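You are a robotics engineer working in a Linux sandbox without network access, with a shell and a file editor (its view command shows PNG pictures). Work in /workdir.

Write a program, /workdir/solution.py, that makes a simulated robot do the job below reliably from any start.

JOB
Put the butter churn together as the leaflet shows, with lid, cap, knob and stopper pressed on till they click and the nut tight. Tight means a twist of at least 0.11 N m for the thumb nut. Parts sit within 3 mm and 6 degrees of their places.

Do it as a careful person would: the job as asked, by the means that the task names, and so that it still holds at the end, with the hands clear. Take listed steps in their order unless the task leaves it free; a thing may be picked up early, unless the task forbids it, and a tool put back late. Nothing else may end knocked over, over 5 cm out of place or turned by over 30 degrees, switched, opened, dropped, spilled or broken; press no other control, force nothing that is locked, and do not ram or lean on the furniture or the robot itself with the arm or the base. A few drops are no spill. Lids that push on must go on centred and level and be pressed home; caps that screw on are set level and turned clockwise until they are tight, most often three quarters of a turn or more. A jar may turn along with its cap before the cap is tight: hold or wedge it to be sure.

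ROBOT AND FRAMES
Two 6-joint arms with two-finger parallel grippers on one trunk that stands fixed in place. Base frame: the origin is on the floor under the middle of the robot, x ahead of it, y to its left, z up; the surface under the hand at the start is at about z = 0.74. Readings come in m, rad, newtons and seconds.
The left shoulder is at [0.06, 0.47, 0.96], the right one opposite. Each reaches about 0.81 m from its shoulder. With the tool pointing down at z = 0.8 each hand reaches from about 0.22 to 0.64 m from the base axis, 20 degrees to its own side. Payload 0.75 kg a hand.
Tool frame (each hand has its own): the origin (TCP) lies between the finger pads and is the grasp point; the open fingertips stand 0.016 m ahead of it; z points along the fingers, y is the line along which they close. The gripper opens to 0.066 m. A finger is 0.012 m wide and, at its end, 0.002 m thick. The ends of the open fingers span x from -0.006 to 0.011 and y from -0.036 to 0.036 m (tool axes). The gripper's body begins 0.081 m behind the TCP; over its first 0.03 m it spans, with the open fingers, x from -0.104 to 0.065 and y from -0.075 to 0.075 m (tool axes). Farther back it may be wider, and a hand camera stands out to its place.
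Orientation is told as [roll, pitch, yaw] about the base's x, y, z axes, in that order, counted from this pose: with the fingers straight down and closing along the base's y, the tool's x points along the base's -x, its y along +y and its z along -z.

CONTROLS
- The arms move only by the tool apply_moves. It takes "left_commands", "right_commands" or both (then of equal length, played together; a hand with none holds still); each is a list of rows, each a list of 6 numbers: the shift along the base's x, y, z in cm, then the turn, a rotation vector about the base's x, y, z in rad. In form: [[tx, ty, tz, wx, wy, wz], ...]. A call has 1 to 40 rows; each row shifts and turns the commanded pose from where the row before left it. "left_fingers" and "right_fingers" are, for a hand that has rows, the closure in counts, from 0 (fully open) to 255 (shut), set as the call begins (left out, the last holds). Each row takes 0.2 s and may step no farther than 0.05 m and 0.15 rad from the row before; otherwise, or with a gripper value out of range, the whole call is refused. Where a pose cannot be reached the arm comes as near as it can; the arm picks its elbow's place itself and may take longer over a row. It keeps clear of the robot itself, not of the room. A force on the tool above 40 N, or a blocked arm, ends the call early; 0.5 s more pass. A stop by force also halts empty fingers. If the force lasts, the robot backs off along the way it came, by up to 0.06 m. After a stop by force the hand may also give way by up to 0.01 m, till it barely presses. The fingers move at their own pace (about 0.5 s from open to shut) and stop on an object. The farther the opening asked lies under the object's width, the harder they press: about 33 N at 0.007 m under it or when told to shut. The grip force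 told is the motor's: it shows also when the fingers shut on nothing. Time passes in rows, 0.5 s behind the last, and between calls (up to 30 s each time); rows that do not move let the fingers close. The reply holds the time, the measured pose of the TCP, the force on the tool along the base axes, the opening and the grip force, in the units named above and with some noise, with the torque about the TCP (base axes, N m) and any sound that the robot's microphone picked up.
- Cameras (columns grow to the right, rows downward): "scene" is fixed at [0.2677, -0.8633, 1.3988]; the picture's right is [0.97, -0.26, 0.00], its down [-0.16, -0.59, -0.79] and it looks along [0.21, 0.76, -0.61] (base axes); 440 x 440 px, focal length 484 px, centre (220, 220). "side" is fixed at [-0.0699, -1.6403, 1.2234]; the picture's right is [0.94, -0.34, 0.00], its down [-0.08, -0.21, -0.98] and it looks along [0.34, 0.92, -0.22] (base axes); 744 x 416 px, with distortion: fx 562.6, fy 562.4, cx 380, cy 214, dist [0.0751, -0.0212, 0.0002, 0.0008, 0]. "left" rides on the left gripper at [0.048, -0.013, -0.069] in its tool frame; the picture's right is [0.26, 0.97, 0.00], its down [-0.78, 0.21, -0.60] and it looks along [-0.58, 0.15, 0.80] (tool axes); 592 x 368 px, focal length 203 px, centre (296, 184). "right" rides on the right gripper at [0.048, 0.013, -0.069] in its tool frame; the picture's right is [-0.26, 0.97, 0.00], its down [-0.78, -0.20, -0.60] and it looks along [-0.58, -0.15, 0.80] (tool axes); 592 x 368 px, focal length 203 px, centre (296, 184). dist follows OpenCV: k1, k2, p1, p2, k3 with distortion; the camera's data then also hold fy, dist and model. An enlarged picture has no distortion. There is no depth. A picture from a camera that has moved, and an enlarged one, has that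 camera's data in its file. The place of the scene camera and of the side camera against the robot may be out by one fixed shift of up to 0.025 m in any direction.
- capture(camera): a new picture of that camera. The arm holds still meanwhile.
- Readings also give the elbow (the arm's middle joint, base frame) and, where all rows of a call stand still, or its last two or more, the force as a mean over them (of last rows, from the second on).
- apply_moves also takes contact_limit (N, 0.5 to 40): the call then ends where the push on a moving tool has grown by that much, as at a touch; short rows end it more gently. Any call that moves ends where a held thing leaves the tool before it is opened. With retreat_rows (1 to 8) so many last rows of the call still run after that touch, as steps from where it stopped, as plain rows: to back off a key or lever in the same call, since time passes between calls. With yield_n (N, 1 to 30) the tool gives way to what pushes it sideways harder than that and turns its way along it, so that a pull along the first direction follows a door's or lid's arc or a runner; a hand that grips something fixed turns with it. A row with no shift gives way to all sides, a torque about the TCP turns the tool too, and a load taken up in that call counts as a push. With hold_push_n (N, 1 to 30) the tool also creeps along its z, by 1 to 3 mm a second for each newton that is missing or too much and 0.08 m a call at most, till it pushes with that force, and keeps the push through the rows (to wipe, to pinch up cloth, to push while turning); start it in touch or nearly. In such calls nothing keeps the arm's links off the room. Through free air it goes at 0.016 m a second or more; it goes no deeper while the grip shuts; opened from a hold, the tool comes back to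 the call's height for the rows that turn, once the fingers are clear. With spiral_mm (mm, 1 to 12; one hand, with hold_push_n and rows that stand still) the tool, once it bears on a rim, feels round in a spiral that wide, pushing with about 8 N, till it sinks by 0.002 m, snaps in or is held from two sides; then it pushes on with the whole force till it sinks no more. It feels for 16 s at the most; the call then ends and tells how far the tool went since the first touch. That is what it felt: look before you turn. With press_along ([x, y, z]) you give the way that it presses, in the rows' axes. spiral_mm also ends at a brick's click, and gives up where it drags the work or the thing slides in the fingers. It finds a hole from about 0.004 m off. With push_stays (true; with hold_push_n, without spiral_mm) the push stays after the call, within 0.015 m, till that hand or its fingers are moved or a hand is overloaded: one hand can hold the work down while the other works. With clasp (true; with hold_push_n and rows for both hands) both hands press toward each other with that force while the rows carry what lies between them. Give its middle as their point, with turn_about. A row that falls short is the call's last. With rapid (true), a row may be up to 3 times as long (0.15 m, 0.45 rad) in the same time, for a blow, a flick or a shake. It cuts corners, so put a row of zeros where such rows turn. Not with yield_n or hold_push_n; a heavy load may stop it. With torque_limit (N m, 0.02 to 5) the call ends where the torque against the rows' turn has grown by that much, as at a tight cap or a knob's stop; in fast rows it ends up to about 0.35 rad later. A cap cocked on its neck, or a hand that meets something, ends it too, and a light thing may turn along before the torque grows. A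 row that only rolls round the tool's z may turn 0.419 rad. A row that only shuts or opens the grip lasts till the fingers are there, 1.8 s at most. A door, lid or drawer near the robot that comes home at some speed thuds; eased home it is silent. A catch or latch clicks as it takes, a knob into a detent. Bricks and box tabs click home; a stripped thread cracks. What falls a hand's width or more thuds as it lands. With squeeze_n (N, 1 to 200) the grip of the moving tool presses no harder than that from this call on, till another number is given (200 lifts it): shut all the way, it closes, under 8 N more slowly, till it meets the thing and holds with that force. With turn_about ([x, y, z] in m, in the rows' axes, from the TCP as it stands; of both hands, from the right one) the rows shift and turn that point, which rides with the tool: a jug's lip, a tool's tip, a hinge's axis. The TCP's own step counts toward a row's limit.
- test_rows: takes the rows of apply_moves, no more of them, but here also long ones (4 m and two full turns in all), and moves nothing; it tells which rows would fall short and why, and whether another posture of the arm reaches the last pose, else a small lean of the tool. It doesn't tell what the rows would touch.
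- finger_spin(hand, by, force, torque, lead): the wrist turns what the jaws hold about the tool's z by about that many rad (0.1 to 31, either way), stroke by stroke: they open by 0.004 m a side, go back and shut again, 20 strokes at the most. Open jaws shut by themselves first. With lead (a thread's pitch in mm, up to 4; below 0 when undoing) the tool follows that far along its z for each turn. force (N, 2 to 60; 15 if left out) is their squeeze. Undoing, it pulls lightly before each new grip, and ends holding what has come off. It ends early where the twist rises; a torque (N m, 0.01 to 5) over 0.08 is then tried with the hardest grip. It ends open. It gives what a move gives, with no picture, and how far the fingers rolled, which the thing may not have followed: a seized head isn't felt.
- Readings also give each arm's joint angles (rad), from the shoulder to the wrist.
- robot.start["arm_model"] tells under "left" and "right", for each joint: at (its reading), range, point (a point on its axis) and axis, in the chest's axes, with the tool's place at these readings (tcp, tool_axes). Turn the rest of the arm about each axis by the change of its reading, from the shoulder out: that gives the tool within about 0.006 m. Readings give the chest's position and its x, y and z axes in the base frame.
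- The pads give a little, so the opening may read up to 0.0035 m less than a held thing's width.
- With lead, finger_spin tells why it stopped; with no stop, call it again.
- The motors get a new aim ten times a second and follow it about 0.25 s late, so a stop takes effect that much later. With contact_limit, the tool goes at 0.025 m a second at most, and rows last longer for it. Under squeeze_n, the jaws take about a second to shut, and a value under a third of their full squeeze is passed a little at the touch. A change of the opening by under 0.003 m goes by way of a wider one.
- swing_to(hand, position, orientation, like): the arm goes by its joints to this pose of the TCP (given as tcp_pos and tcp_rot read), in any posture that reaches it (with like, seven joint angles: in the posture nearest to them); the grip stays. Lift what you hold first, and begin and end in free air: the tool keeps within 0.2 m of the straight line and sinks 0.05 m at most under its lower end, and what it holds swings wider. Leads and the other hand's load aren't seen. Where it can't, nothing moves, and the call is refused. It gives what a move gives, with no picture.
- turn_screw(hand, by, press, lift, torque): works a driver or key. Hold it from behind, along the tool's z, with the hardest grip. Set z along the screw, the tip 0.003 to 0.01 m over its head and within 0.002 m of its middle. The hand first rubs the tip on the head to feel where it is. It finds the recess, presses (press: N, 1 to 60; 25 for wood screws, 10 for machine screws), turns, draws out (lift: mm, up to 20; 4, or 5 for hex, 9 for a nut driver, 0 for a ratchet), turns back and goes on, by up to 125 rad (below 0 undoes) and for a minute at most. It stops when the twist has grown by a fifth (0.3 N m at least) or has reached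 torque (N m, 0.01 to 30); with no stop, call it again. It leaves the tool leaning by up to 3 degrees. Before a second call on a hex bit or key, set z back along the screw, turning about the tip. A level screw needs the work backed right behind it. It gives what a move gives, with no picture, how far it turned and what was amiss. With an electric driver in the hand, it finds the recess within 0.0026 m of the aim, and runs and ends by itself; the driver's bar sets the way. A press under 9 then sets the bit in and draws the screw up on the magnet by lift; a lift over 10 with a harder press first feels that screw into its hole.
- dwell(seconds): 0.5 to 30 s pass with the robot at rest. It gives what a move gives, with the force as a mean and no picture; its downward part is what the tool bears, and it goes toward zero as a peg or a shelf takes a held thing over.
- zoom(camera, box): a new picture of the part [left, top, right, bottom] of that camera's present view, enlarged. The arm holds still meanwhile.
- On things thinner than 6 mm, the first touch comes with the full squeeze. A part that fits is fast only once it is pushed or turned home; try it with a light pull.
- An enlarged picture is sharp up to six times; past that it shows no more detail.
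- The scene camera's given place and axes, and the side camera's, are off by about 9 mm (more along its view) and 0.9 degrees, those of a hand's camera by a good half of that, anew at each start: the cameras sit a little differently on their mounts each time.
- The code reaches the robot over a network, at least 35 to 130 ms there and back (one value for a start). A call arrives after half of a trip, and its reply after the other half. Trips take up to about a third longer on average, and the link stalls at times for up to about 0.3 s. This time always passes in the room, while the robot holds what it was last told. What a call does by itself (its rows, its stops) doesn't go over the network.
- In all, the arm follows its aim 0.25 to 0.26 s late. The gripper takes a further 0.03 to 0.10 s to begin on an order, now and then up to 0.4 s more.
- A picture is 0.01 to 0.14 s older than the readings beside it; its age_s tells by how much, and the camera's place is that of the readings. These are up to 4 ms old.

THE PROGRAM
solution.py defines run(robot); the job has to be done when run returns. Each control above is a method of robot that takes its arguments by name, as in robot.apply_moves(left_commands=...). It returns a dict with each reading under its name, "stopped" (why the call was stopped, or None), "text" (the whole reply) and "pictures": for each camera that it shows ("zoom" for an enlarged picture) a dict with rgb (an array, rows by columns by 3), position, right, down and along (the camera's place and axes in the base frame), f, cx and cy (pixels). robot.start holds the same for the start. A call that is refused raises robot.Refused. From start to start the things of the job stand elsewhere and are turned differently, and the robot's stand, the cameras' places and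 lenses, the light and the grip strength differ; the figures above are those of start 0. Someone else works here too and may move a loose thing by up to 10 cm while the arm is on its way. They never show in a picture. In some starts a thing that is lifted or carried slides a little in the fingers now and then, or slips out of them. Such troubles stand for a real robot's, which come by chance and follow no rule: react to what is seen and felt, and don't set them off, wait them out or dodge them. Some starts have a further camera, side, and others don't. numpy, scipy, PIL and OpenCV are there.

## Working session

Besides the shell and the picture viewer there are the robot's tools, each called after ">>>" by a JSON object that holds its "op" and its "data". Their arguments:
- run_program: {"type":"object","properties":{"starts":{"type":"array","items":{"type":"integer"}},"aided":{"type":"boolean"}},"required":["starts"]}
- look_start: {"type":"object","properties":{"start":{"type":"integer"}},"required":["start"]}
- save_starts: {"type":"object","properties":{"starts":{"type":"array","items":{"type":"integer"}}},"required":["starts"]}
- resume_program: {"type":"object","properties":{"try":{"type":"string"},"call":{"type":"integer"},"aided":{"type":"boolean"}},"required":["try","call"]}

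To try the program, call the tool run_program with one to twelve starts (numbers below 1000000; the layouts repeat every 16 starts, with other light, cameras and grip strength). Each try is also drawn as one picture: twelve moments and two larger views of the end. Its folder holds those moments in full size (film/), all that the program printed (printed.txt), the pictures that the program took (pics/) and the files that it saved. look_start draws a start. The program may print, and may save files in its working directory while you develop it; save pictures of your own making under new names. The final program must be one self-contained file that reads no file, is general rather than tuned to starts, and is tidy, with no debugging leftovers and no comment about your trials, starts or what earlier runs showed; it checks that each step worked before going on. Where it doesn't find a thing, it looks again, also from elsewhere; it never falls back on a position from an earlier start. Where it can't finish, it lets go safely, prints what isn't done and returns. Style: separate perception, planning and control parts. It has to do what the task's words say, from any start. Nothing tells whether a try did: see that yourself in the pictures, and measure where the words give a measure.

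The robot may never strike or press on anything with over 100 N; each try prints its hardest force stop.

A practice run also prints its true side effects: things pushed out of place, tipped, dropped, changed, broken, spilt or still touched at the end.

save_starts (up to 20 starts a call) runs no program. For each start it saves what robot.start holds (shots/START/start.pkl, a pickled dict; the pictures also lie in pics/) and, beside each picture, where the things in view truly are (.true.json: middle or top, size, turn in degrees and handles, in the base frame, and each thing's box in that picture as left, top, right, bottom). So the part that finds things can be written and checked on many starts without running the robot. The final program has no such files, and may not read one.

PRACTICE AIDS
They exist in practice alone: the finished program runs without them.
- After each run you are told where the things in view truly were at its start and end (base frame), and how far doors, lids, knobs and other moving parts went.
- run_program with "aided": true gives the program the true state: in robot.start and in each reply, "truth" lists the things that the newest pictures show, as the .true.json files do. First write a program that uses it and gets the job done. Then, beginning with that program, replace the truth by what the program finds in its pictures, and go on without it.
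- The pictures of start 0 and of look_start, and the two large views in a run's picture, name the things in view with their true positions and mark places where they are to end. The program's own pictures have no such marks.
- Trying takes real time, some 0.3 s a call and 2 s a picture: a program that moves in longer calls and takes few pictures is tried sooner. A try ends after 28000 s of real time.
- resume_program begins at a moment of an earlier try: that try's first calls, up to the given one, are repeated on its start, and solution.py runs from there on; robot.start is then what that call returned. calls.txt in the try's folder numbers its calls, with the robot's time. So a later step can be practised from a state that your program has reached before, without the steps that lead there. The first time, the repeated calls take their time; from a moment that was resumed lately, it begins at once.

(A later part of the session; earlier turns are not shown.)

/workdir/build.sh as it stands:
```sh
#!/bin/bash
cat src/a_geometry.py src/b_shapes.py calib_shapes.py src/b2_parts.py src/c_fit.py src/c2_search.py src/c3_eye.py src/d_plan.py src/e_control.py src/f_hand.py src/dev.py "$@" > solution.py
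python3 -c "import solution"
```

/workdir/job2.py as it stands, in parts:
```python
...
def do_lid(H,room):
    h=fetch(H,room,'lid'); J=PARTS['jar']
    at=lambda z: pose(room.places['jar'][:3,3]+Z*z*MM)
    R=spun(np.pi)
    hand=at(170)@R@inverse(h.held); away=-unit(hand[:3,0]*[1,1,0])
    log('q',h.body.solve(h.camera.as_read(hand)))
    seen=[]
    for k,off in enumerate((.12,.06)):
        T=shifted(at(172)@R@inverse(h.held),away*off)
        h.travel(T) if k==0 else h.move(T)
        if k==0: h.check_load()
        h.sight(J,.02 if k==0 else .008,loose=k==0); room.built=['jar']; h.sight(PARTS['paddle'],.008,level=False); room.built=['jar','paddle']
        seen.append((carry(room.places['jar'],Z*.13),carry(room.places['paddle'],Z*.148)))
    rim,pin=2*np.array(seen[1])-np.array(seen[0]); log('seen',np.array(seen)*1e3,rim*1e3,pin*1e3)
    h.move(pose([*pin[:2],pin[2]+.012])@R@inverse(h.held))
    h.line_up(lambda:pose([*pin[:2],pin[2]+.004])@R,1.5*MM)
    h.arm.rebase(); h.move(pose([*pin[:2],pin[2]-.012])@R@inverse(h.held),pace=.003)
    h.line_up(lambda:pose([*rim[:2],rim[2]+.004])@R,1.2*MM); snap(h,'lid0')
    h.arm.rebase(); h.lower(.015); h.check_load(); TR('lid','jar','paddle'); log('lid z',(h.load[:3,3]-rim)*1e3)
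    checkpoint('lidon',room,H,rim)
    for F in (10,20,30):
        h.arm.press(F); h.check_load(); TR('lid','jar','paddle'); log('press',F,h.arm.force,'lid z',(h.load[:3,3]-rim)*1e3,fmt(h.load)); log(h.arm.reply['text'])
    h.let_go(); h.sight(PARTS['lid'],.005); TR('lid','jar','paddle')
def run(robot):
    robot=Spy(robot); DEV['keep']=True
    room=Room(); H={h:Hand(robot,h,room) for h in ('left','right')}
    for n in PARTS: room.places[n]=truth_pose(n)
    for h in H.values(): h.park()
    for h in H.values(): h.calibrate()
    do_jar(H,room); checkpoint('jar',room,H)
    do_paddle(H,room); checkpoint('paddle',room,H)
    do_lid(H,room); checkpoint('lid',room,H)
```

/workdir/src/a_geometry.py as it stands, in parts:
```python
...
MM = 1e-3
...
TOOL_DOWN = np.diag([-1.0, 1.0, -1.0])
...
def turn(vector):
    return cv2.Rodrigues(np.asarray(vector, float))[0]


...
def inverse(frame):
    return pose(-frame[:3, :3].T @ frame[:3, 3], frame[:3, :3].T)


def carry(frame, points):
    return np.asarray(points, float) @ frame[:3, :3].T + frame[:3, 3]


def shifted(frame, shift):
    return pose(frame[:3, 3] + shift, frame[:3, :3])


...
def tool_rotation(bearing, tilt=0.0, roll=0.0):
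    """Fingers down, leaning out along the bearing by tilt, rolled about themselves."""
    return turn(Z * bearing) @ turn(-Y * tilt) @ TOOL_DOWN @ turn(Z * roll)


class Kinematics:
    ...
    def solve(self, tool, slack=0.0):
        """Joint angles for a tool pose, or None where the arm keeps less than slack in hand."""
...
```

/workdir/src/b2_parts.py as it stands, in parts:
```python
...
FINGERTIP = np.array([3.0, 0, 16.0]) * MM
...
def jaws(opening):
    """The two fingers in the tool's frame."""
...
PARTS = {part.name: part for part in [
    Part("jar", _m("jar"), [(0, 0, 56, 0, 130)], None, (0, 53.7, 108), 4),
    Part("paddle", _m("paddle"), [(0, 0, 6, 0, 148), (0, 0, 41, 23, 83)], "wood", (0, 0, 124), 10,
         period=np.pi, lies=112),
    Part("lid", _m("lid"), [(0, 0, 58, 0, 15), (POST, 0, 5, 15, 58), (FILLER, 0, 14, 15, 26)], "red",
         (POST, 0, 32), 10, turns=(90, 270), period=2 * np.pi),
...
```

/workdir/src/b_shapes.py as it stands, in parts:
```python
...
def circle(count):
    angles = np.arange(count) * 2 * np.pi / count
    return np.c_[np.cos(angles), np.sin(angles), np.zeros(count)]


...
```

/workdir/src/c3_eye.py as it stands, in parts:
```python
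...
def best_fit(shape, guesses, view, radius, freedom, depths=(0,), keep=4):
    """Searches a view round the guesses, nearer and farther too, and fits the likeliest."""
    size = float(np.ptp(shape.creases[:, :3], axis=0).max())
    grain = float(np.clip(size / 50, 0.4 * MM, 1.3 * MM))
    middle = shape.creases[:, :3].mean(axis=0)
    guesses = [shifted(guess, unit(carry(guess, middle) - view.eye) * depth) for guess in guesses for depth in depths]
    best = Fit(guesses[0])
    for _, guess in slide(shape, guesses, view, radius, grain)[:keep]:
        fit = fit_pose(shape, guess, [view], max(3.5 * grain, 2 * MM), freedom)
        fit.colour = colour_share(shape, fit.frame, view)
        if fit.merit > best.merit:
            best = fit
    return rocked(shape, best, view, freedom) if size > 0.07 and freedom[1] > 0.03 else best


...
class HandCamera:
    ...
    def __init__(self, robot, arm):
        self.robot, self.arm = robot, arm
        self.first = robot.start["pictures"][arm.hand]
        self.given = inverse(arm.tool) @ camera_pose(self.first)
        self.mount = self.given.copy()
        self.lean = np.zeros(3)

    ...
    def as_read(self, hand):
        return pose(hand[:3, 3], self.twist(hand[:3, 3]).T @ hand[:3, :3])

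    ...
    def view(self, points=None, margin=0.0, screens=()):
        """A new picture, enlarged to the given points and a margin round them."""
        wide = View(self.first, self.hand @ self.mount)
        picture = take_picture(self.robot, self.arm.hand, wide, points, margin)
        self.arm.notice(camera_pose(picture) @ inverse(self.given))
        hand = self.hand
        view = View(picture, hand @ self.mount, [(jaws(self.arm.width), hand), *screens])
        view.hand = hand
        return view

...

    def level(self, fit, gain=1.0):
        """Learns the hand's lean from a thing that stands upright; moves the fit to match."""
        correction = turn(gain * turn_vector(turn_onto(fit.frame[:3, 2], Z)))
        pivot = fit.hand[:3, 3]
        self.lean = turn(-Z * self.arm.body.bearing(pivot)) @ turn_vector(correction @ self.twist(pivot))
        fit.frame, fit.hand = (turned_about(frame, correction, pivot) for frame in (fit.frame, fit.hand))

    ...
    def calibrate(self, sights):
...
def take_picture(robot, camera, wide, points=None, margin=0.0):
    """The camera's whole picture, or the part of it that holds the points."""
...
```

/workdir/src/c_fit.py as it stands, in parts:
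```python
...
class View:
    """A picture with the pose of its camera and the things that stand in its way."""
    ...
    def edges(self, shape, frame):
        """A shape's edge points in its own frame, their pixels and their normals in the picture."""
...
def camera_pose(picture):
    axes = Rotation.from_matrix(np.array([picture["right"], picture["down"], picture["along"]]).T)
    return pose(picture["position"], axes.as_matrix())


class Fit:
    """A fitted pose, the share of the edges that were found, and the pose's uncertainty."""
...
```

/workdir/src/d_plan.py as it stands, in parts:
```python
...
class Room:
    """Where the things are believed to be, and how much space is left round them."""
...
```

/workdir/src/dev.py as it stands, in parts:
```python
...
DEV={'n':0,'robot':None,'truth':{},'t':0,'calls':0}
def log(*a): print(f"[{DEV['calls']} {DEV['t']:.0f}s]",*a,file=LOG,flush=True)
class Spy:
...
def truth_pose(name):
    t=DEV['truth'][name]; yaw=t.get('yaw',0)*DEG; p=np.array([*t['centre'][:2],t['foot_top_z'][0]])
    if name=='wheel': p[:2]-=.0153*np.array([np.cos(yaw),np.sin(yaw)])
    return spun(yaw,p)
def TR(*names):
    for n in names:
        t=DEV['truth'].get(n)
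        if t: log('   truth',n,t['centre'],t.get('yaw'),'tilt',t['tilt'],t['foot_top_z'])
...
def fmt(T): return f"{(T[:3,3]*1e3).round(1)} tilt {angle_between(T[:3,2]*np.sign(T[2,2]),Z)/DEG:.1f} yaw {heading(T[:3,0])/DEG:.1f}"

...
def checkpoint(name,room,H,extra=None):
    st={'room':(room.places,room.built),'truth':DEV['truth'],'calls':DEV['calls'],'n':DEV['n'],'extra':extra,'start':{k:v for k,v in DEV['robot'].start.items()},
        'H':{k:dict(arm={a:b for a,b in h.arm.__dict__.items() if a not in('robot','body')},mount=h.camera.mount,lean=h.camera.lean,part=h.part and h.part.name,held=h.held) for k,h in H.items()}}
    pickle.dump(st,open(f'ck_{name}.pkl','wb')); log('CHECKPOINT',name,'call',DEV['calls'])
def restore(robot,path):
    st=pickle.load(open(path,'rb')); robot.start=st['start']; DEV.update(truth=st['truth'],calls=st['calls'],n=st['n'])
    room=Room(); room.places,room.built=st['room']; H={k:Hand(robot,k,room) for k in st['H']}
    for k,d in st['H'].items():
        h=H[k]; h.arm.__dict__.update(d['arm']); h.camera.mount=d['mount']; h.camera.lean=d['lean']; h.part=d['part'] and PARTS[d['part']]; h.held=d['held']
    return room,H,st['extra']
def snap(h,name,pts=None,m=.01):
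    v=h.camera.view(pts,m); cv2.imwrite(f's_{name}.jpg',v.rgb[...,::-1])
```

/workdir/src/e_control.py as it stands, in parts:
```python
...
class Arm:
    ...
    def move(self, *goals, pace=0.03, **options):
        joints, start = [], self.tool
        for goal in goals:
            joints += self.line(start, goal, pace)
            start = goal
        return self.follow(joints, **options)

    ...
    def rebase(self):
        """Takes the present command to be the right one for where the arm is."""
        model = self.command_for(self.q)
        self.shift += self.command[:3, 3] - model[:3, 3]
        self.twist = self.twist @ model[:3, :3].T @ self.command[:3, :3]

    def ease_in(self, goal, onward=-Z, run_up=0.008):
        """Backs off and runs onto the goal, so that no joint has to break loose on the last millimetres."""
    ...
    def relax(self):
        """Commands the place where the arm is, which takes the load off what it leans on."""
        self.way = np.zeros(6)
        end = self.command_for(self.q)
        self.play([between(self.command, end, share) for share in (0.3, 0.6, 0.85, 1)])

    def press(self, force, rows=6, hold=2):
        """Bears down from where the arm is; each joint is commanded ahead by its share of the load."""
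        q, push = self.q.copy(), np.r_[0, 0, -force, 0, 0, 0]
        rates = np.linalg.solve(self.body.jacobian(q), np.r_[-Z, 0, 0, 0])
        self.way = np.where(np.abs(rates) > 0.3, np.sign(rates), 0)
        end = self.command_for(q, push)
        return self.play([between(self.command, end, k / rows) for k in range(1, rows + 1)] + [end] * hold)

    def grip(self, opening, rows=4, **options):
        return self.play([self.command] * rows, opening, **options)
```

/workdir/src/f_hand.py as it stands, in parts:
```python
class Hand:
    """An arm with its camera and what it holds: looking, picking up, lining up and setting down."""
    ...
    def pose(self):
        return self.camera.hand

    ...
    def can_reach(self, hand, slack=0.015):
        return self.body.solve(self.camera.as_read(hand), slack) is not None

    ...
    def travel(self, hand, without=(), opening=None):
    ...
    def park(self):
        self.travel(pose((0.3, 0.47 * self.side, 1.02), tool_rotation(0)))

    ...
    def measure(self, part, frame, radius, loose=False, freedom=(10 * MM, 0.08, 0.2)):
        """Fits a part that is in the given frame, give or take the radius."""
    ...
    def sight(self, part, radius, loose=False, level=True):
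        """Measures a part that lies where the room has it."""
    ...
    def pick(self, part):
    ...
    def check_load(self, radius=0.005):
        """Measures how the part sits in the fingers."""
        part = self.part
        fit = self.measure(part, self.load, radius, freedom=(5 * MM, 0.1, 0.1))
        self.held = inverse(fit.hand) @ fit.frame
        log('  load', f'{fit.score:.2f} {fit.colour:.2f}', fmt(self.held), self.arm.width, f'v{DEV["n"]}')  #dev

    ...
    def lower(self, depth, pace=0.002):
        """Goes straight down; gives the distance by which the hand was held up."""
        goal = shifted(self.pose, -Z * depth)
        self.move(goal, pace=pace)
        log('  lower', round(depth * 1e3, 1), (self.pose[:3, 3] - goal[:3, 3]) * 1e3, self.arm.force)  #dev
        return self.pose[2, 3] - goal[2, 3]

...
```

```bash
cd /workdir && python3 - <<'E'
p='src/c3_eye.py'; s=open(p).read()
s=s.replace('''    best = Fit(guesses[0])
''','''    if size > 0.11 and radius > 0.007:
        middle_guess = guesses[len(guesses) // 2]
        guesses += [shifted(middle_guess, way * share * radius) for share in (0.4, 0.8) for way in circle(8)]
    best = Fit(guesses[0])
''')
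s=s.replace('''    def level(self, fit''','''    def would_show(self, shape, frame, hand, screens=()):
        """How many of a shape's edge points the camera would see with the hand in a pose."""
        self.blank.camera, self.blank.screens = hand @ self.mount, [(jaws(self.arm.width), hand), *screens]
        return len(self.blank.edges(shape, frame)[0])

    def level(self, fit''')
s=s.replace('''        self.first = robot.start["pictures"][arm.hand]
        self.given = inverse(arm.tool) @ camera_pose(self.first)
''','''        self.blank = View(robot.start["pictures"][arm.hand])
        self.given = inverse(arm.tool) @ self.blank.camera
''')
s=s.replace('''        wide = View(self.first, self.hand @ self.mount)
        picture = take_picture(self.robot, self.arm.hand, wide, points, margin)''','''        self.blank.camera = self.hand @ self.mount
        picture = take_picture(self.robot, self.arm.hand, self.blank, points, margin)''')
open(p,'w').write(s)
p='job2.py'; s=open(p).read()
a=s.index("    hand=at(170)"); b=s.index("    rim,pin=2*")
s=s[:a]+'''    over=at(172)@R@inverse(h.held)
    def shown(w):
        Ts=[shifted(over,w*o) for o in (.11,.055)]
        if not all(h.can_reach(T,.02) for T in Ts): return -1
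        return min(h.camera.would_show(J.shape,room.places['jar'],T,[(h.part.shape,T@h.held)]) for T in Ts)
    log([shown(w) for w in circle(12)]); away=max(circle(12),key=shown)
    seen=[]
    for k,off in enumerate((.11,.055)):
        T=shifted(over,away*off)
        h.travel(T) if k==0 else h.move(T)
        if k==0: h.check_load()
        h.sight(J,.02 if k==0 else .008,loose=k==0)
        if k==0: P=h.measure(PARTS['paddle'],room.places['paddle'],.006); log('paddle',P.score,fmt(inverse(room.places['jar'])@P.frame))
        seen.append((carry(room.places['jar'],Z*.13),carry(room.places['paddle'],Z*.148)))
'''+s[b:]
a=s.index("    room=Room(); H=")
s=s[:a]+'''    if RESUME: room,H,_=restore(robot,RESUME)
    else:
        room=Room(); H={h:Hand(robot,h,room) for h in ('left','right')}
        for n in PARTS: room.places[n]=truth_pose(n)
        for h in H.values(): h.park()
        for h in H.values(): h.calibrate()
    for n in ORDER:
        if n not in room.built: globals()['do_'+n](H,room); checkpoint(n,room,H)
ORDER=['jar','paddle','lid']
RESUME='/workdir/runs/018_start0/ck_paddle.pkl'
'''
open(p,'w').write(s)
E
./build.sh job2.py
```

```text
(no output)
```

>>> {"op": "resume_program", "data": {"try": "018_start0", "call": 73, "aided": true}}

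```text
start 0: the program ran to its end; ended at 163 s after 36 calls; force stops 0; side effects: none; picture: runs/019_start0/film.png
truly, at the start (base frame, m): churn jar middle [0.438, -0.024, 0.805], turned 177.0 degrees; churn paddle middle [0.423, 0.212, 0.822], turned 142.0 degrees; small gear middle [0.576, -0.279, 0.753], turned -115.0 degrees; crank wheel middle [0.628, -0.395, 0.771], turned 19.0 degrees; churn lid middle [0.442, 0.406, 0.777], turned -101.0 degrees; shaft cap middle [0.461, -0.371, 0.754], turned 146.0 degrees; thumb nut middle [0.622, -0.189, 0.754], turned 154.0 degrees; crank knob middle [0.658, -0.096, 0.756], turned -125.0 degrees; filler stopper middle [0.559, -0.525, 0.751], turned -61.0 degrees; parts board middle [0.535, 0.319, 0.753], turned -84.0 degrees; parts board middle [0.572, -0.337, 0.744], turned -90.0 degrees
truly, at the end (base frame, m): churn jar middle [0.289, -0.003, 0.805], turned 137.0 degrees; churn paddle middle [0.288, -0.003, 0.822], turned 122.0 degrees; small gear middle [0.576, -0.279, 0.753], turned -115.0 degrees; crank wheel middle [0.628, -0.395, 0.771], turned 19.0 degrees; churn lid middle [0.288, -0.003, 0.892], turned 178.0 degrees; shaft cap middle [0.461, -0.371, 0.754], turned 146.0 degrees; thumb nut middle [0.622, -0.189, 0.754], turned 154.0 degrees; crank knob middle [0.658, -0.096, 0.756], turned -125.0 degrees; filler stopper middle [0.559, -0.525, 0.751], turned -61.0 degrees; parts board middle [0.572, -0.337, 0.744], turned -90.0 degrees
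```

```bash
cd /workdir && cut -c1-900 runs/019_start0/log.txt | tail -52; cd runs/019_start0; ls; python3 ../../tools.py ../../tmp/a.png 3 0.9 v029.jpg v030.jpg v031.jpg s_lid0.jpg v033.jpg v036.jpg
```

```text
left_tcp_rot: [0.033, -0.019, -1.574]
left_contact_force: [0.8, 0.0, 19.6]
left_mean force: [0.18, 0.18, 18.52]
left_moment: [-0.29, -0.3, -0.04]
left_grip_width: 0.0092
left_grip_force: 33.0
left_joint angles: [1.21, 0.609, 0.0, 1.182, -0.026, 1.323, -0.358]
left_elbow: [0.1379, 0.2654, 1.1753]
right_tcp_pos: [0.2982, -0.4693, 1.0277]
right_tcp_rot: [0.052, -0.033, -0.005]
right_contact_force: [0.3, -0.2, -0.6]
right_mean force: [0.58, -0.11, -0.01]
right_moment: [0.01, -0.03, 0.02]
right_grip_width: 0.014
right_grip_force: 0.1
right_joint angles: [-0.042, -0.415, 0.0, 2.091, 0.054, 1.436, -0.045]
right_elbow: [-0.0057, -0.4653, 1.2591]
left joints allow a turn about the tool's z of: [2.618, -3.316]
chest position: [0.0, -0.0001, 0.96]
chest axes: [[1.0, 0.0, 0.0001], [0.0, 1.0, 0.0001], [-0.0001, -0.0001, 1.0]]
[105 157s]   load 0.68 0.77 [-3.2 38.8 37.4] tilt 1.9 yaw -86.9 0.0092 v36
[105 157s]    truth lid [0.287, -0.002, 0.892] 179.0 tilt 1 [0.862, 0.922]
[105 157s]    truth jar [0.289, -0.003, 0.805] 137.0 tilt 0 [0.74, 0.871]
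[105 157s]    truth paddle [0.288, -0.003, 0.822] 122.0 tilt 0 [0.748, 0.897]
[105 157s] press 30 [ 4.39 -8.88 24.37] lid z [-2.91 -0.71 -8.88] [284.9 -13.4 861.2] tilt 1.0 yaw 176.9
[105 157s] time: 157.4
left_tcp_pos: [0.2467, -0.0102, 0.8991]
left_tcp_rot: [0.023, -0.005, -1.569]
left_contact_force: [3.9, -9.6, 24.7]
left_mean force: [4.39, -8.88, 24.37]
left_moment: [0.16, -0.2, 0.03]
left_grip_width: 0.0092
left_grip_force: 32.6
left_joint angles: [1.208, 0.613, 0.0, 1.201, -0.019, 1.314, -0.358]
left_elbow: [0.1415, 0.2621, 1.1702]
right_tcp_pos: [0.2981, -0.4693, 1.0277]
right_tcp_rot: [0.052, -0.033, -0.005]
right_contact_force: [0.2, -0.2, -0.3]
right_mean force: [0.69, 0.51, -0.34]
right_moment: [0.02, 0.0, -0.02]
right_grip_width: 0.014
right_grip_force: 0.2
right_joint angles: [-0.042, -0.415, 0.0, 2.091, 0.054, 1.436, -0.045]
right_elbow: [-0.0057, -0.4653, 1.2591]
left joints allow a turn about the tool's z of: [2.618, -3.316]
chest position: [0.0, -0.0001, 0.96]
chest axes: [[1.0, 0.0, 0.0001], [0.0, 1.0, 0.0001], [-0.0001, -0.0001, 1.0]]
[109 163s] sight lid 0.71 0.92 [286.2 -13.9 861.6] tilt 0.4 yaw 175.9 v37
[109 163s]    truth lid [0.288, -0.003, 0.892] 178.0 tilt 0 [0.863, 0.921]
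[109 163s]    truth jar [0.289, -0.003, 0.805] 137.0 tilt 0 [0.74, 0.87]
[109 163s]    truth paddle [0.288, -0.003, 0.822] 122.0 tilt 0 [0.748, 0.896]
[109 163s] CHECKPOINT lid call 109
calls.txt
ck_lid.pkl
ck_lidon.pkl
film
film.png
log.txt
pics
printed.txt
s_lid0.jpg
solution.py
v024.jpg
v024.pkl
v025.jpg
v025.pkl
v026.jpg
v026.pkl
v027.jpg
v027.pkl
v028.jpg
v028.pkl
v029.jpg
v029.pkl
v030.jpg
v030.pkl
v031.jpg
v031.pkl
v032.jpg
v032.pkl
v033.jpg
v033.pkl
v034.jpg
v034.pkl
v035.jpg
v035.pkl
v036.jpg
v036.pkl
v037.jpg
v037.pkl
```

View /workdir/tmp/a.png

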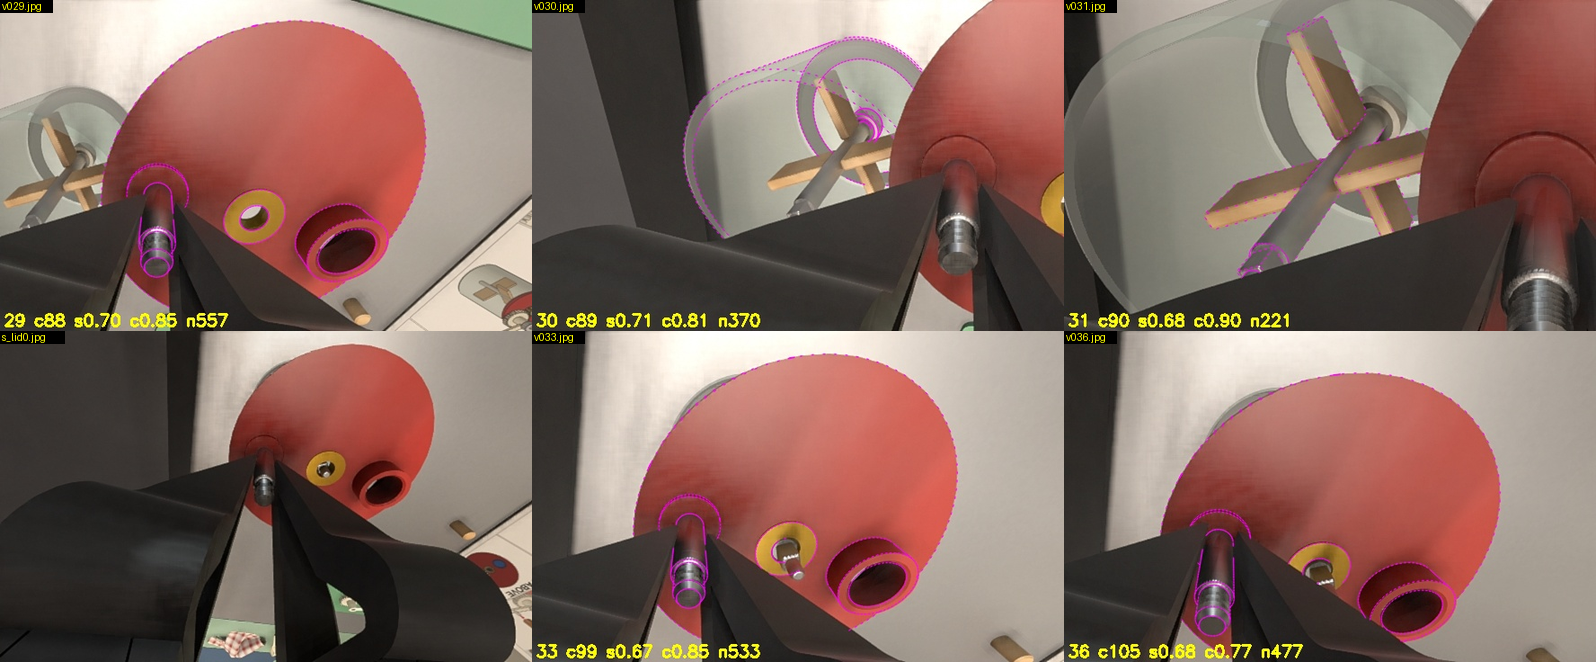

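```bash
cd /workdir && grep -E "^\[" runs/019_start0/log.txt | cut -c1-200 | sed -n 10,45p; grep -il "click\|sound\|heard" runs/019_start0/*.txt; cat runs/019_start0/calls.txt | tail -14
```

```text
[86 129s] [-1, 206, 110, 26, 0, 0, 14, 105, -1, -1, -1, -1]
[88 134s]   load 0.70 0.85 [ 1.6 38.  47.8] tilt 0.6 yaw -90.0 0.0092 v29
[89 134s] sight jar 0.71 0.81 [286.1  -9.3 736.3] tilt 0.4 yaw 134.9 v30
[90 134s] paddle 0.677945807551296 [ 0.6 -0.7  9. ] tilt 0.5 yaw -14.6
[92 138s] sight jar 0.84 0.50 [285.8 -12.1 738.5] tilt 0.2 yaw 134.9 v32
[92 138s] seen [[[285.2  -10.4  866.8 ]
[93 141s]   line up [-0.21  0.56  5.83] [ 0.8   0.09 -0.16]
[94 143s]   line up [-0.72  0.08 -1.49] [ 0.23  0.08 -0.03]
[95 145s]   line up [ 0.2  -0.18  9.08] [ 0.23  0.09 -0.08]
[96 147s]   line up [-0.16  0.27 -0.03] [ 0.12 -0.2  -0.03]
[98 150s]   lower 15.0 [0.07 0.75 2.34] [ 0.9 -5.2  9.9]
[99 150s]   load 0.67 0.85 [ 1.2 38.  47.7] tilt 0.4 yaw -89.2 0.0092 v33
[99 150s]    truth lid [0.29, -0.003, 0.892] -179.0 tilt 0 [0.863, 0.921]
[99 150s]    truth jar [0.289, -0.003, 0.805] 138.0 tilt 0 [0.74, 0.87]
[99 150s]    truth paddle [0.289, -0.003, 0.822] 122.0 tilt 0 [0.748, 0.896]
[99 150s] lid z [-0.61 -1.78 -8.06]
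[99 150s] CHECKPOINT lidon call 99
[101 152s]   load 0.67 0.81 [ 1.2 38.7 46.9] tilt 0.9 yaw -89.2 0.0092 v34
[101 152s]    truth lid [0.289, -0.003, 0.892] -179.0 tilt 1 [0.862, 0.922]
[101 152s]    truth jar [0.289, -0.003, 0.805] 138.0 tilt 0 [0.74, 0.87]
[101 152s]    truth paddle [0.289, -0.003, 0.822] 122.0 tilt 0 [0.748, 0.896]
[101 152s] press 10 [-0.49  0.87 11.37] lid z [-0.72 -1.28 -8.49] [287.1 -14.  861.6] tilt 1.2 yaw 179.1
[101 152s] time: 152.4
[103 155s]   load 0.66 0.85 [ 0.8 38.8 45.9] tilt 1.0 yaw -88.8 0.0092 v35
[103 155s]    truth lid [0.289, -0.002, 0.892] -179.0 tilt 1 [0.862, 0.922]
[103 155s]    truth jar [0.289, -0.003, 0.805] 138.0 tilt 0 [0.74, 0.87]
[103 155s]    truth paddle [0.289, -0.003, 0.822] 122.0 tilt 0 [0.748, 0.896]
[103 155s] press 20 [ 0.18  0.18 18.52] lid z [-1.38 -1.19 -8.44] [286.4 -13.9 861.7] tilt 1.1 yaw 178.7
[103 155s] time: 154.9
[105 157s]   load 0.68 0.77 [-3.2 38.8 37.4] tilt 1.9 yaw -86.9 0.0092 v36
[105 157s]    truth lid [0.287, -0.002, 0.892] 179.0 tilt 1 [0.862, 0.922]
[105 157s]    truth jar [0.289, -0.003, 0.805] 137.0 tilt 0 [0.74, 0.871]
[105 157s]    truth paddle [0.288, -0.003, 0.822] 122.0 tilt 0 [0.748, 0.897]
[105 157s] press 30 [ 4.39 -8.88 24.37] lid z [-2.91 -0.71 -8.88] [284.9 -13.4 861.2] tilt 1.0 yaw 176.9
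[105 157s] time: 157.4
[109 163s] sight lid 0.71 0.92 [286.2 -13.9 861.6] tilt 0.4 yaw 175.9 v37
96 147.1 s apply_moves
97 147.1 s capture
98 149.9 s apply_moves
99 149.9 s zoom
100 152.4 s apply_moves
101 152.4 s zoom
102 154.9 s apply_moves
103 154.9 s zoom
104 157.4 s apply_moves
105 157.4 s zoom
106 159.1 s apply_moves
107 160.6 s apply_moves
108 163.2 s apply_moves
109 163.2 s zoom
```

```bash
cd /workdir && cat > job3.py <<'E'

def run(robot):
    robot=Spy(robot)
    room,H,_=restore(robot,'/workdir/runs/019_start0/ck_lid.pkl'); h=H['left']; L=PARTS['lid']
    room.built=['jar','paddle','lid']
    def at(z): return room.places['lid']@pose((0,0,z*MM),TOOL_DOWN@turn(Z*np.pi))@pose(-FINGERTIP)
    log(h.body.solve(h.camera.as_read(at(30))))
    h.travel(at(60),opening=.026); h.sight(L,.008); h.move(at(25)); h.sight(L,.005); h.ease_in(at(17)); h.sight(L,.005)
    h.arm.rebase(); h.lower(.006)
    for F in (10,15,20,25,30,35):
        r=h.arm.press(F); log('press',F,h.arm.force,(inverse(room.places['lid'])@h.pose@pose(FINGERTIP))[:3,3]*1e3); 
        fit=h.measure(L,room.places['lid'],.004); log(fmt(fit.frame)); TR('lid','jar')
        log([l for l in r['text'].split('\n') if not l.startswith(('left','right','chest','time'))])
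    h.arm.relax(); h.move(at(60)); h.sight(L,.005); TR('lid','jar')
    checkpoint('lid',room,H)
E
./build.sh job3.py
```

```text
(no output)
```

>>> {"op": "resume_program", "data": {"try": "019_start0", "call": 109, "aided": true}}

```text
start 0: the program ran to its end; ended at 193 s after 22 calls; force stops 2, the hardest at 40 N; side effects: none; picture: runs/020_start0/film.png
truly, at the start (base frame, m): churn jar middle [0.438, -0.024, 0.805], turned 177.0 degrees; churn paddle middle [0.423, 0.212, 0.822], turned 142.0 degrees; small gear middle [0.576, -0.279, 0.753], turned -115.0 degrees; crank wheel middle [0.628, -0.395, 0.771], turned 19.0 degrees; churn lid middle [0.442, 0.406, 0.777], turned -101.0 degrees; shaft cap middle [0.461, -0.371, 0.754], turned 146.0 degrees; thumb nut middle [0.622, -0.189, 0.754], turned 154.0 degrees; crank knob middle [0.658, -0.096, 0.756], turned -125.0 degrees; filler stopper middle [0.559, -0.525, 0.751], turned -61.0 degrees; parts board middle [0.535, 0.319, 0.753], turned -84.0 degrees; parts board middle [0.572, -0.337, 0.744], turned -90.0 degrees
truly, at the end (base frame, m): churn jar middle [0.289, -0.003, 0.805], turned 137.0 degrees; churn paddle middle [0.288, -0.003, 0.822], turned 122.0 degrees; small gear middle [0.576, -0.279, 0.753], turned -115.0 degrees; crank wheel middle [0.628, -0.395, 0.771], turned 19.0 degrees; churn lid middle [0.288, -0.002, 0.892], turned 177.0 degrees; shaft cap middle [0.461, -0.371, 0.754], turned 146.0 degrees; thumb nut middle [0.622, -0.189, 0.754], turned 154.0 degrees; crank knob middle [0.658, -0.096, 0.756], turned -125.0 degrees; filler stopper middle [0.559, -0.525, 0.751], turned -61.0 degrees; parts board middle [0.572, -0.337, 0.744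], turned -90.0 degrees
```

```bash
cd /workdir && cut -c1-200 runs/020_start0/log.txt
```

```text
[109 163s] [-1.14  0.68  1.06  0.03  1.38 -1.07]
[111 168s] sight lid 0.71 0.98 [287.3 -11.1 861.6] tilt 0.7 yaw 174.6 v38
[113 171s] sight lid 0.68 0.97 [286.7 -10.4 861.9] tilt 0.0 yaw 174.4 v39
[115 173s] sight lid 0.69 0.93 [286.6 -10.4 862.1] tilt 0.0 yaw 174.3 v40
[116 176s]   lower 6.0 [-0.25  0.16  1.63] [ 3.5 -8.7 13.2]
[117 178s] press 10 [ 4.23 -8.   18.14] [-0.84 -0.39 14.94]
[118 178s] [286.6 -10.3 862.1] tilt 0.0 yaw 174.4
[118 178s]    truth lid [0.288, -0.003, 0.892] 177.0 tilt 0 [0.863, 0.921]
[118 178s]    truth jar [0.289, -0.003, 0.805] 137.0 tilt 0 [0.74, 0.87]
[118 178s] []
[119 180s] press 15 [  6.86 -12.12  23.99] [-0.87 -0.45 14.86]
[120 180s] [286.3 -10.3 861.8] tilt 0.1 yaw 174.4
[120 180s]    truth lid [0.288, -0.003, 0.892] 177.0 tilt 0 [0.863, 0.921]
[120 180s]    truth jar [0.289, -0.003, 0.805] 137.0 tilt 0 [0.74, 0.87]
[120 180s] []
[121 183s] press 20 [  9.76 -18.66  28.98] [-0.69 -0.87 14.86]
[122 183s] [286.3  -9.9 862. ] tilt 0.1 yaw 174.5
[122 183s]    truth lid [0.288, -0.003, 0.892] 177.0 tilt 0 [0.863, 0.921]
[122 183s]    truth jar [0.289, -0.003, 0.805] 137.0 tilt 0 [0.74, 0.87]
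[122 183s] []
[123 185s]   > apply_moves {'stopped': 'stopped in row 4 (left hand): the force on the tool passed its limit at 40 N (the readings are from after the stop); the commanded pose is now the measured one'
[123 185s] press 25 [-1.3  1.5 -1. ] [-0.53 -0.7  15.36]
[124 185s] [286.3  -9.8 862. ] tilt 0.1 yaw 174.4
[124 185s]    truth lid [0.288, -0.003, 0.892] 177.0 tilt 0 [0.863, 0.921]
[124 185s]    truth jar [0.289, -0.003, 0.805] 137.0 tilt 0 [0.74, 0.87]
[124 185s] ['stops so far: 1, the hardest at 40 N', 'stopped in row 4 (left hand): the force on the tool passed its limit at 40 N (the readings are from after the stop); the commanded pose is now the 
[125 187s] press 30 [  9.79 -20.52  26.97] [ 0.28 -2.1  15.37]
[126 187s] [286.1  -9.1 862.2] tilt 0.4 yaw 174.5
[126 187s]    truth lid [0.288, -0.002, 0.892] 177.0 tilt 0 [0.863, 0.922]
[126 187s]    truth jar [0.288, -0.002, 0.805] 137.0 tilt 0 [0.74, 0.871]
[126 187s] ['stops so far: 1, the hardest at 40 N']
[127 188s]   > apply_moves {'stopped': 'stopped in row 3 (left hand): the force on the tool passed its limit at 40 N (the readings are from after the stop); the commanded pose is now the measured one'
[127 188s] press 35 [-0.7 -0.4 -1.2] [ 0.99 -2.32 15.47]
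[128 188s] [286.1  -9.  862.4] tilt 0.4 yaw 174.6
[128 188s]    truth lid [0.288, -0.002, 0.892] 177.0 tilt 0 [0.863, 0.921]
[128 188s]    truth jar [0.289, -0.002, 0.805] 137.0 tilt 0 [0.74, 0.871]
[128 188s] ['stops so far: 2, the hardest at 40 N', 'stopped in row 3 (left hand): the force on the tool passed its limit at 40 N (the readings are from after the stop); the commanded pose is now the 
[131 193s] sight lid 0.71 1.00 [287.1  -9.9 862.2] tilt 0.1 yaw 174.9 v47
[131 193s]    truth lid [0.288, -0.002, 0.892] 177.0 tilt 0 [0.863, 0.921]
[131 193s]    truth jar [0.289, -0.003, 0.805] 137.0 tilt 0 [0.74, 0.87]
[131 193s] CHECKPOINT lid call 131
```

>>> {"op": "resume_program", "data": {"try": "018_start0", "call": 73, "aided": true}}

```text
start 0: the program ran to its end; ended at 156 s after 30 calls; force stops 0; side effects: none; picture: runs/021_start0/film.png
truly, at the start (base frame, m): churn jar middle [0.438, -0.024, 0.805], turned 177.0 degrees; churn paddle middle [0.423, 0.212, 0.822], turned 142.0 degrees; small gear middle [0.576, -0.279, 0.753], turned -115.0 degrees; crank wheel middle [0.628, -0.395, 0.771], turned 19.0 degrees; churn lid middle [0.442, 0.406, 0.777], turned -101.0 degrees; shaft cap middle [0.461, -0.371, 0.754], turned 146.0 degrees; thumb nut middle [0.622, -0.189, 0.754], turned 154.0 degrees; crank knob middle [0.658, -0.096, 0.756], turned -125.0 degrees; filler stopper middle [0.559, -0.525, 0.751], turned -61.0 degrees; parts board middle [0.535, 0.319, 0.753], turned -84.0 degrees; parts board middle [0.572, -0.337, 0.744], turned -90.0 degrees
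truly, at the end (base frame, m): churn jar middle [0.289, -0.003, 0.805], turned 138.0 degrees; churn paddle middle [0.289, -0.003, 0.822], turned 122.0 degrees; small gear middle [0.576, -0.279, 0.753], turned -115.0 degrees; crank wheel middle [0.628, -0.395, 0.771], turned 19.0 degrees; churn lid middle [0.289, -0.003, 0.892], turned -179.0 degrees; shaft cap middle [0.461, -0.371, 0.754], turned 146.0 degrees; thumb nut middle [0.622, -0.189, 0.754], turned 154.0 degrees; crank knob middle [0.658, -0.096, 0.756], turned -125.0 degrees; filler stopper middle [0.559, -0.525, 0.751], turned -61.0 degrees; parts board middle [0.572, -0.337, 0.744], turned -90.0 degrees
```

```bash
cd /workdir && cut -c1-260 runs/021_start0/log.txt | tail -24
```

```text
 [[286.48 -11.23 868.74]
  [287.2  -11.75 893.62]]] [287.83 -11.9  870.83] [288.55 -12.42 895.71]
[91 138s]   line up [0.12 1.21 6.74] [ 0.16 -0.17 -0.44]
[92 140s]   line up [-0.39  0.87 -1.26] [ 0.   -0.18 -0.15]
[93 142s]   line up [ 1.03 -0.83  9.09] [ 0.18  0.17 -0.04]
[94 145s]   line up [ 0.63 -0.2  -0.31] [0.12 0.16 0.08]
[96 148s]   lower 15.0 [-0.59  0.27  1.93] [-0.5 -4.5  6.7]
[97 148s]   load 0.67 0.85 [ 1.5 38.2 48.4] tilt 0.2 yaw -89.2 0.0092 v32
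[97 148s]    truth lid [0.29, -0.003, 0.892] -179.0 tilt 0 [0.863, 0.921]
[97 148s]    truth jar [0.289, -0.003, 0.805] 138.0 tilt 0 [0.74, 0.87]
[97 148s]    truth paddle [0.289, -0.003, 0.822] 122.0 tilt 0 [0.748, 0.896]
[97 148s] lid z [-0.78 -2.38 -8.87]
[97 148s] CHECKPOINT lidon call 97
[99 150s]   load 0.65 0.86 [ 1.5 38.9 47.6] tilt 1.0 yaw -89.2 0.0092 v33
[99 150s]    truth lid [0.289, -0.003, 0.892] -179.0 tilt 1 [0.862, 0.922]
[99 150s]    truth jar [0.289, -0.003, 0.805] 138.0 tilt 0 [0.74, 0.87]
[99 150s]    truth paddle [0.289, -0.003, 0.822] 122.0 tilt 0 [0.748, 0.896]
[99 150s] press 10 [-0.04 -1.24 11.71] lid z [-0.52 -2.42 -8.99] [287.3 -14.3 861.8] tilt 1.2 yaw 179.0
[103 156s] sight lid 0.70 0.93 [287.  -13.8 862. ] tilt 0.4 yaw 178.9 v34
[103 156s]    truth lid [0.289, -0.003, 0.892] -179.0 tilt 0 [0.863, 0.921]
[103 156s]    truth jar [0.289, -0.003, 0.805] 138.0 tilt 0 [0.74, 0.87]
[103 156s]    truth paddle [0.289, -0.003, 0.822] 122.0 tilt 0 [0.748, 0.896]
[103 156s] CHECKPOINT lid call 103
```

```bash
cd /workdir && ls runs/020_start0/film runs/005_* ; python3 -c "
from PIL import Image
i=Image.open('runs/020_start0/film.png'); print(i.size)
w,h=i.size; i.crop((0,int(h*.55),w,h)).save('tmp/a.png')"; ls tmp
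```

```text
runs/005_start1:
calls.txt
film
film.png
pics
printed.txt
solution.py
zooms.pkl

runs/005_start13:
calls.txt
film
film.png
pics
printed.txt
solution.py
zooms.pkl

runs/005_start3:
calls.txt
film
film.png
pics
printed.txt
solution.py
zooms.pkl

runs/005_start7:
calls.txt
film
film.png
pics
printed.txt
solution.py
zooms.pkl

runs/020_start0/film:
00_109s.png
01_115s.png
02_123s.png
03_134s.png
04_143s.png
05_153s.png
06_153s.png
07_161s.png
08_171s.png
09_180s.png
10_190s.png
11_193s.png
(1280, 1000)
a.png
b.png
c.png
cj.py
fits.pkl
t1.py
t2.py
```

View /workdir/tmp/a.png

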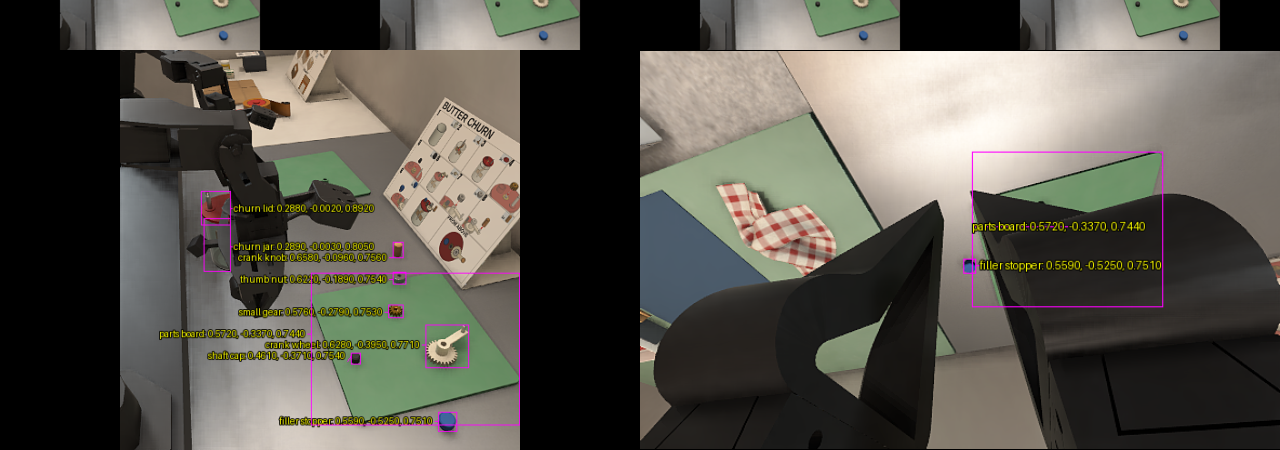

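```bash
cd /workdir && cat > job3.py <<'E'

def run(robot):
    robot=Spy(robot); DEV['keys']=True
    room,H,_=restore(robot,'/workdir/runs/020_start0/ck_lid.pkl'); h=H['left']; o=H['right']; L=PARTS['lid']
    h.park()
    o.arm.grip(.066)
    o.travel(pose((.52,-.03,1.0),tool_rotation(.5,1.0)))
    for k,p in enumerate([(.82,.1,.93),(.82,-.1,.93),(.78,.1,.83),(.78,-.1,.83)]): snap(o,f'leaf{k}',[p],.07)
    o.park()
    o.travel(pose((.26,-.15,.86),tool_rotation(1.35,1.0)))
    snap(o,'side',carry(room.places['lid'],L.hull),.01)
    snap(o,'side2',carry(room.places['lid'],[(0,.055,.008)]),.015)
    frame=room.places.pop('jar'); room.built=[]
    h.pick(L); TR('lid','jar','paddle'); snap(o,'side3',carry(h.load,L.hull),.01)
E
./build.sh job3.py
```

```text
(no output)
```

>>> {"op": "resume_program", "data": {"try": "020_start0", "call": 131, "aided": true}}

```text
start 0: the program ran to its end; ended at 251 s after 32 calls; force stops 2, the hardest at 40 N; side effects: churn lid is still touched; picture: runs/022_start0/film.png
truly, at the start (base frame, m): churn jar middle [0.438, -0.024, 0.805], turned 177.0 degrees; churn paddle middle [0.423, 0.212, 0.822], turned 142.0 degrees; small gear middle [0.576, -0.279, 0.753], turned -115.0 degrees; crank wheel middle [0.628, -0.395, 0.771], turned 19.0 degrees; churn lid middle [0.442, 0.406, 0.777], turned -101.0 degrees; shaft cap middle [0.461, -0.371, 0.754], turned 146.0 degrees; thumb nut middle [0.622, -0.189, 0.754], turned 154.0 degrees; crank knob middle [0.658, -0.096, 0.756], turned -125.0 degrees; filler stopper middle [0.559, -0.525, 0.751], turned -61.0 degrees; parts board middle [0.535, 0.319, 0.753], turned -84.0 degrees; parts board middle [0.572, -0.337, 0.744], turned -90.0 degrees
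truly, at the end (base frame, m): churn jar middle [0.283, 0.001, 0.82], turned 136.0 degrees; churn paddle middle [0.284, 0.001, 0.837], turned 121.0 degrees; small gear middle [0.576, -0.279, 0.753], turned -115.0 degrees; crank wheel middle [0.628, -0.395, 0.771], turned 19.0 degrees; churn lid middle [0.287, -0.001, 0.906], turned 176.0 degrees; shaft cap middle [0.461, -0.371, 0.754], turned 146.0 degrees; thumb nut middle [0.622, -0.189, 0.754], turned 154.0 degrees; crank knob middle [0.658, -0.096, 0.756], turned -125.0 degrees; filler stopper middle [0.559, -0.525, 0.751], turned -61.0 degrees; parts board middle [0.572, -0.337, 0.744], turned -90.0 degrees
```

```bash
cd /workdir && cut -c1-260 runs/022_start0/log.txt | tail -24; python3 tools.py tmp/a.png 3 1 runs/022_start0/s_*.jpg
```

```text
[145 226s] sight lid 0.75 0.92 [284.9 -12.9 861.4] tilt 0.6 yaw 175.1 v48
[147 229s] sight lid 0.71 0.95 [285.7 -14.2 861.5] tilt 0.1 yaw 175.0 v49
[149 232s] sight lid 0.68 0.85 [285.1 -14.2 861.6] tilt 0.2 yaw 174.8 v50
[149 232s]   miss [-3.04  0.36 -6.87] 0.4
[151 235s] sight lid 0.66 0.83 [285.4 -14.  861.6] tilt 0.1 yaw 174.8 v51
[151 235s]   miss [-2.4   0.81 -3.47] 0.7
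[153 238s] sight lid 0.68 0.88 [284.9 -14.2 861.2] tilt 0.1 yaw 174.8 v52
[153 238s]   miss [-1.28  0.58 -2.41] 0.2
[155 240s] sight lid 0.68 0.86 [285.4 -14.2 861.5] tilt 0.1 yaw 174.8 v53
[155 240s]   miss [-1.7  -0.98 -0.65] 0.6
[157 243s] sight lid 0.68 0.87 [285.3 -14.2 861.6] tilt 0.0 yaw 174.7 v54
[157 243s]   miss [-1.08 -0.8   0.6 ] 0.4
[160 248s]   gripped 0.0092 33.3 [ 3.4 38.5 48.5] tilt 0.2 yaw -89.8
[162 250s]   load 0.67 0.79 [ 3.  36.7 47.8] tilt 2.5 yaw -89.1 0.0097 v55
[162 250s]    truth lid [0.287, -0.001, 0.906] 176.0 tilt 3 [0.873, 0.939]
[162 250s]    truth jar [0.283, 0.001, 0.819] 136.0 tilt 3 [0.75, 0.888]
[162 250s]    truth paddle [0.284, 0.001, 0.836] 121.0 tilt 3 [0.759, 0.914]
```

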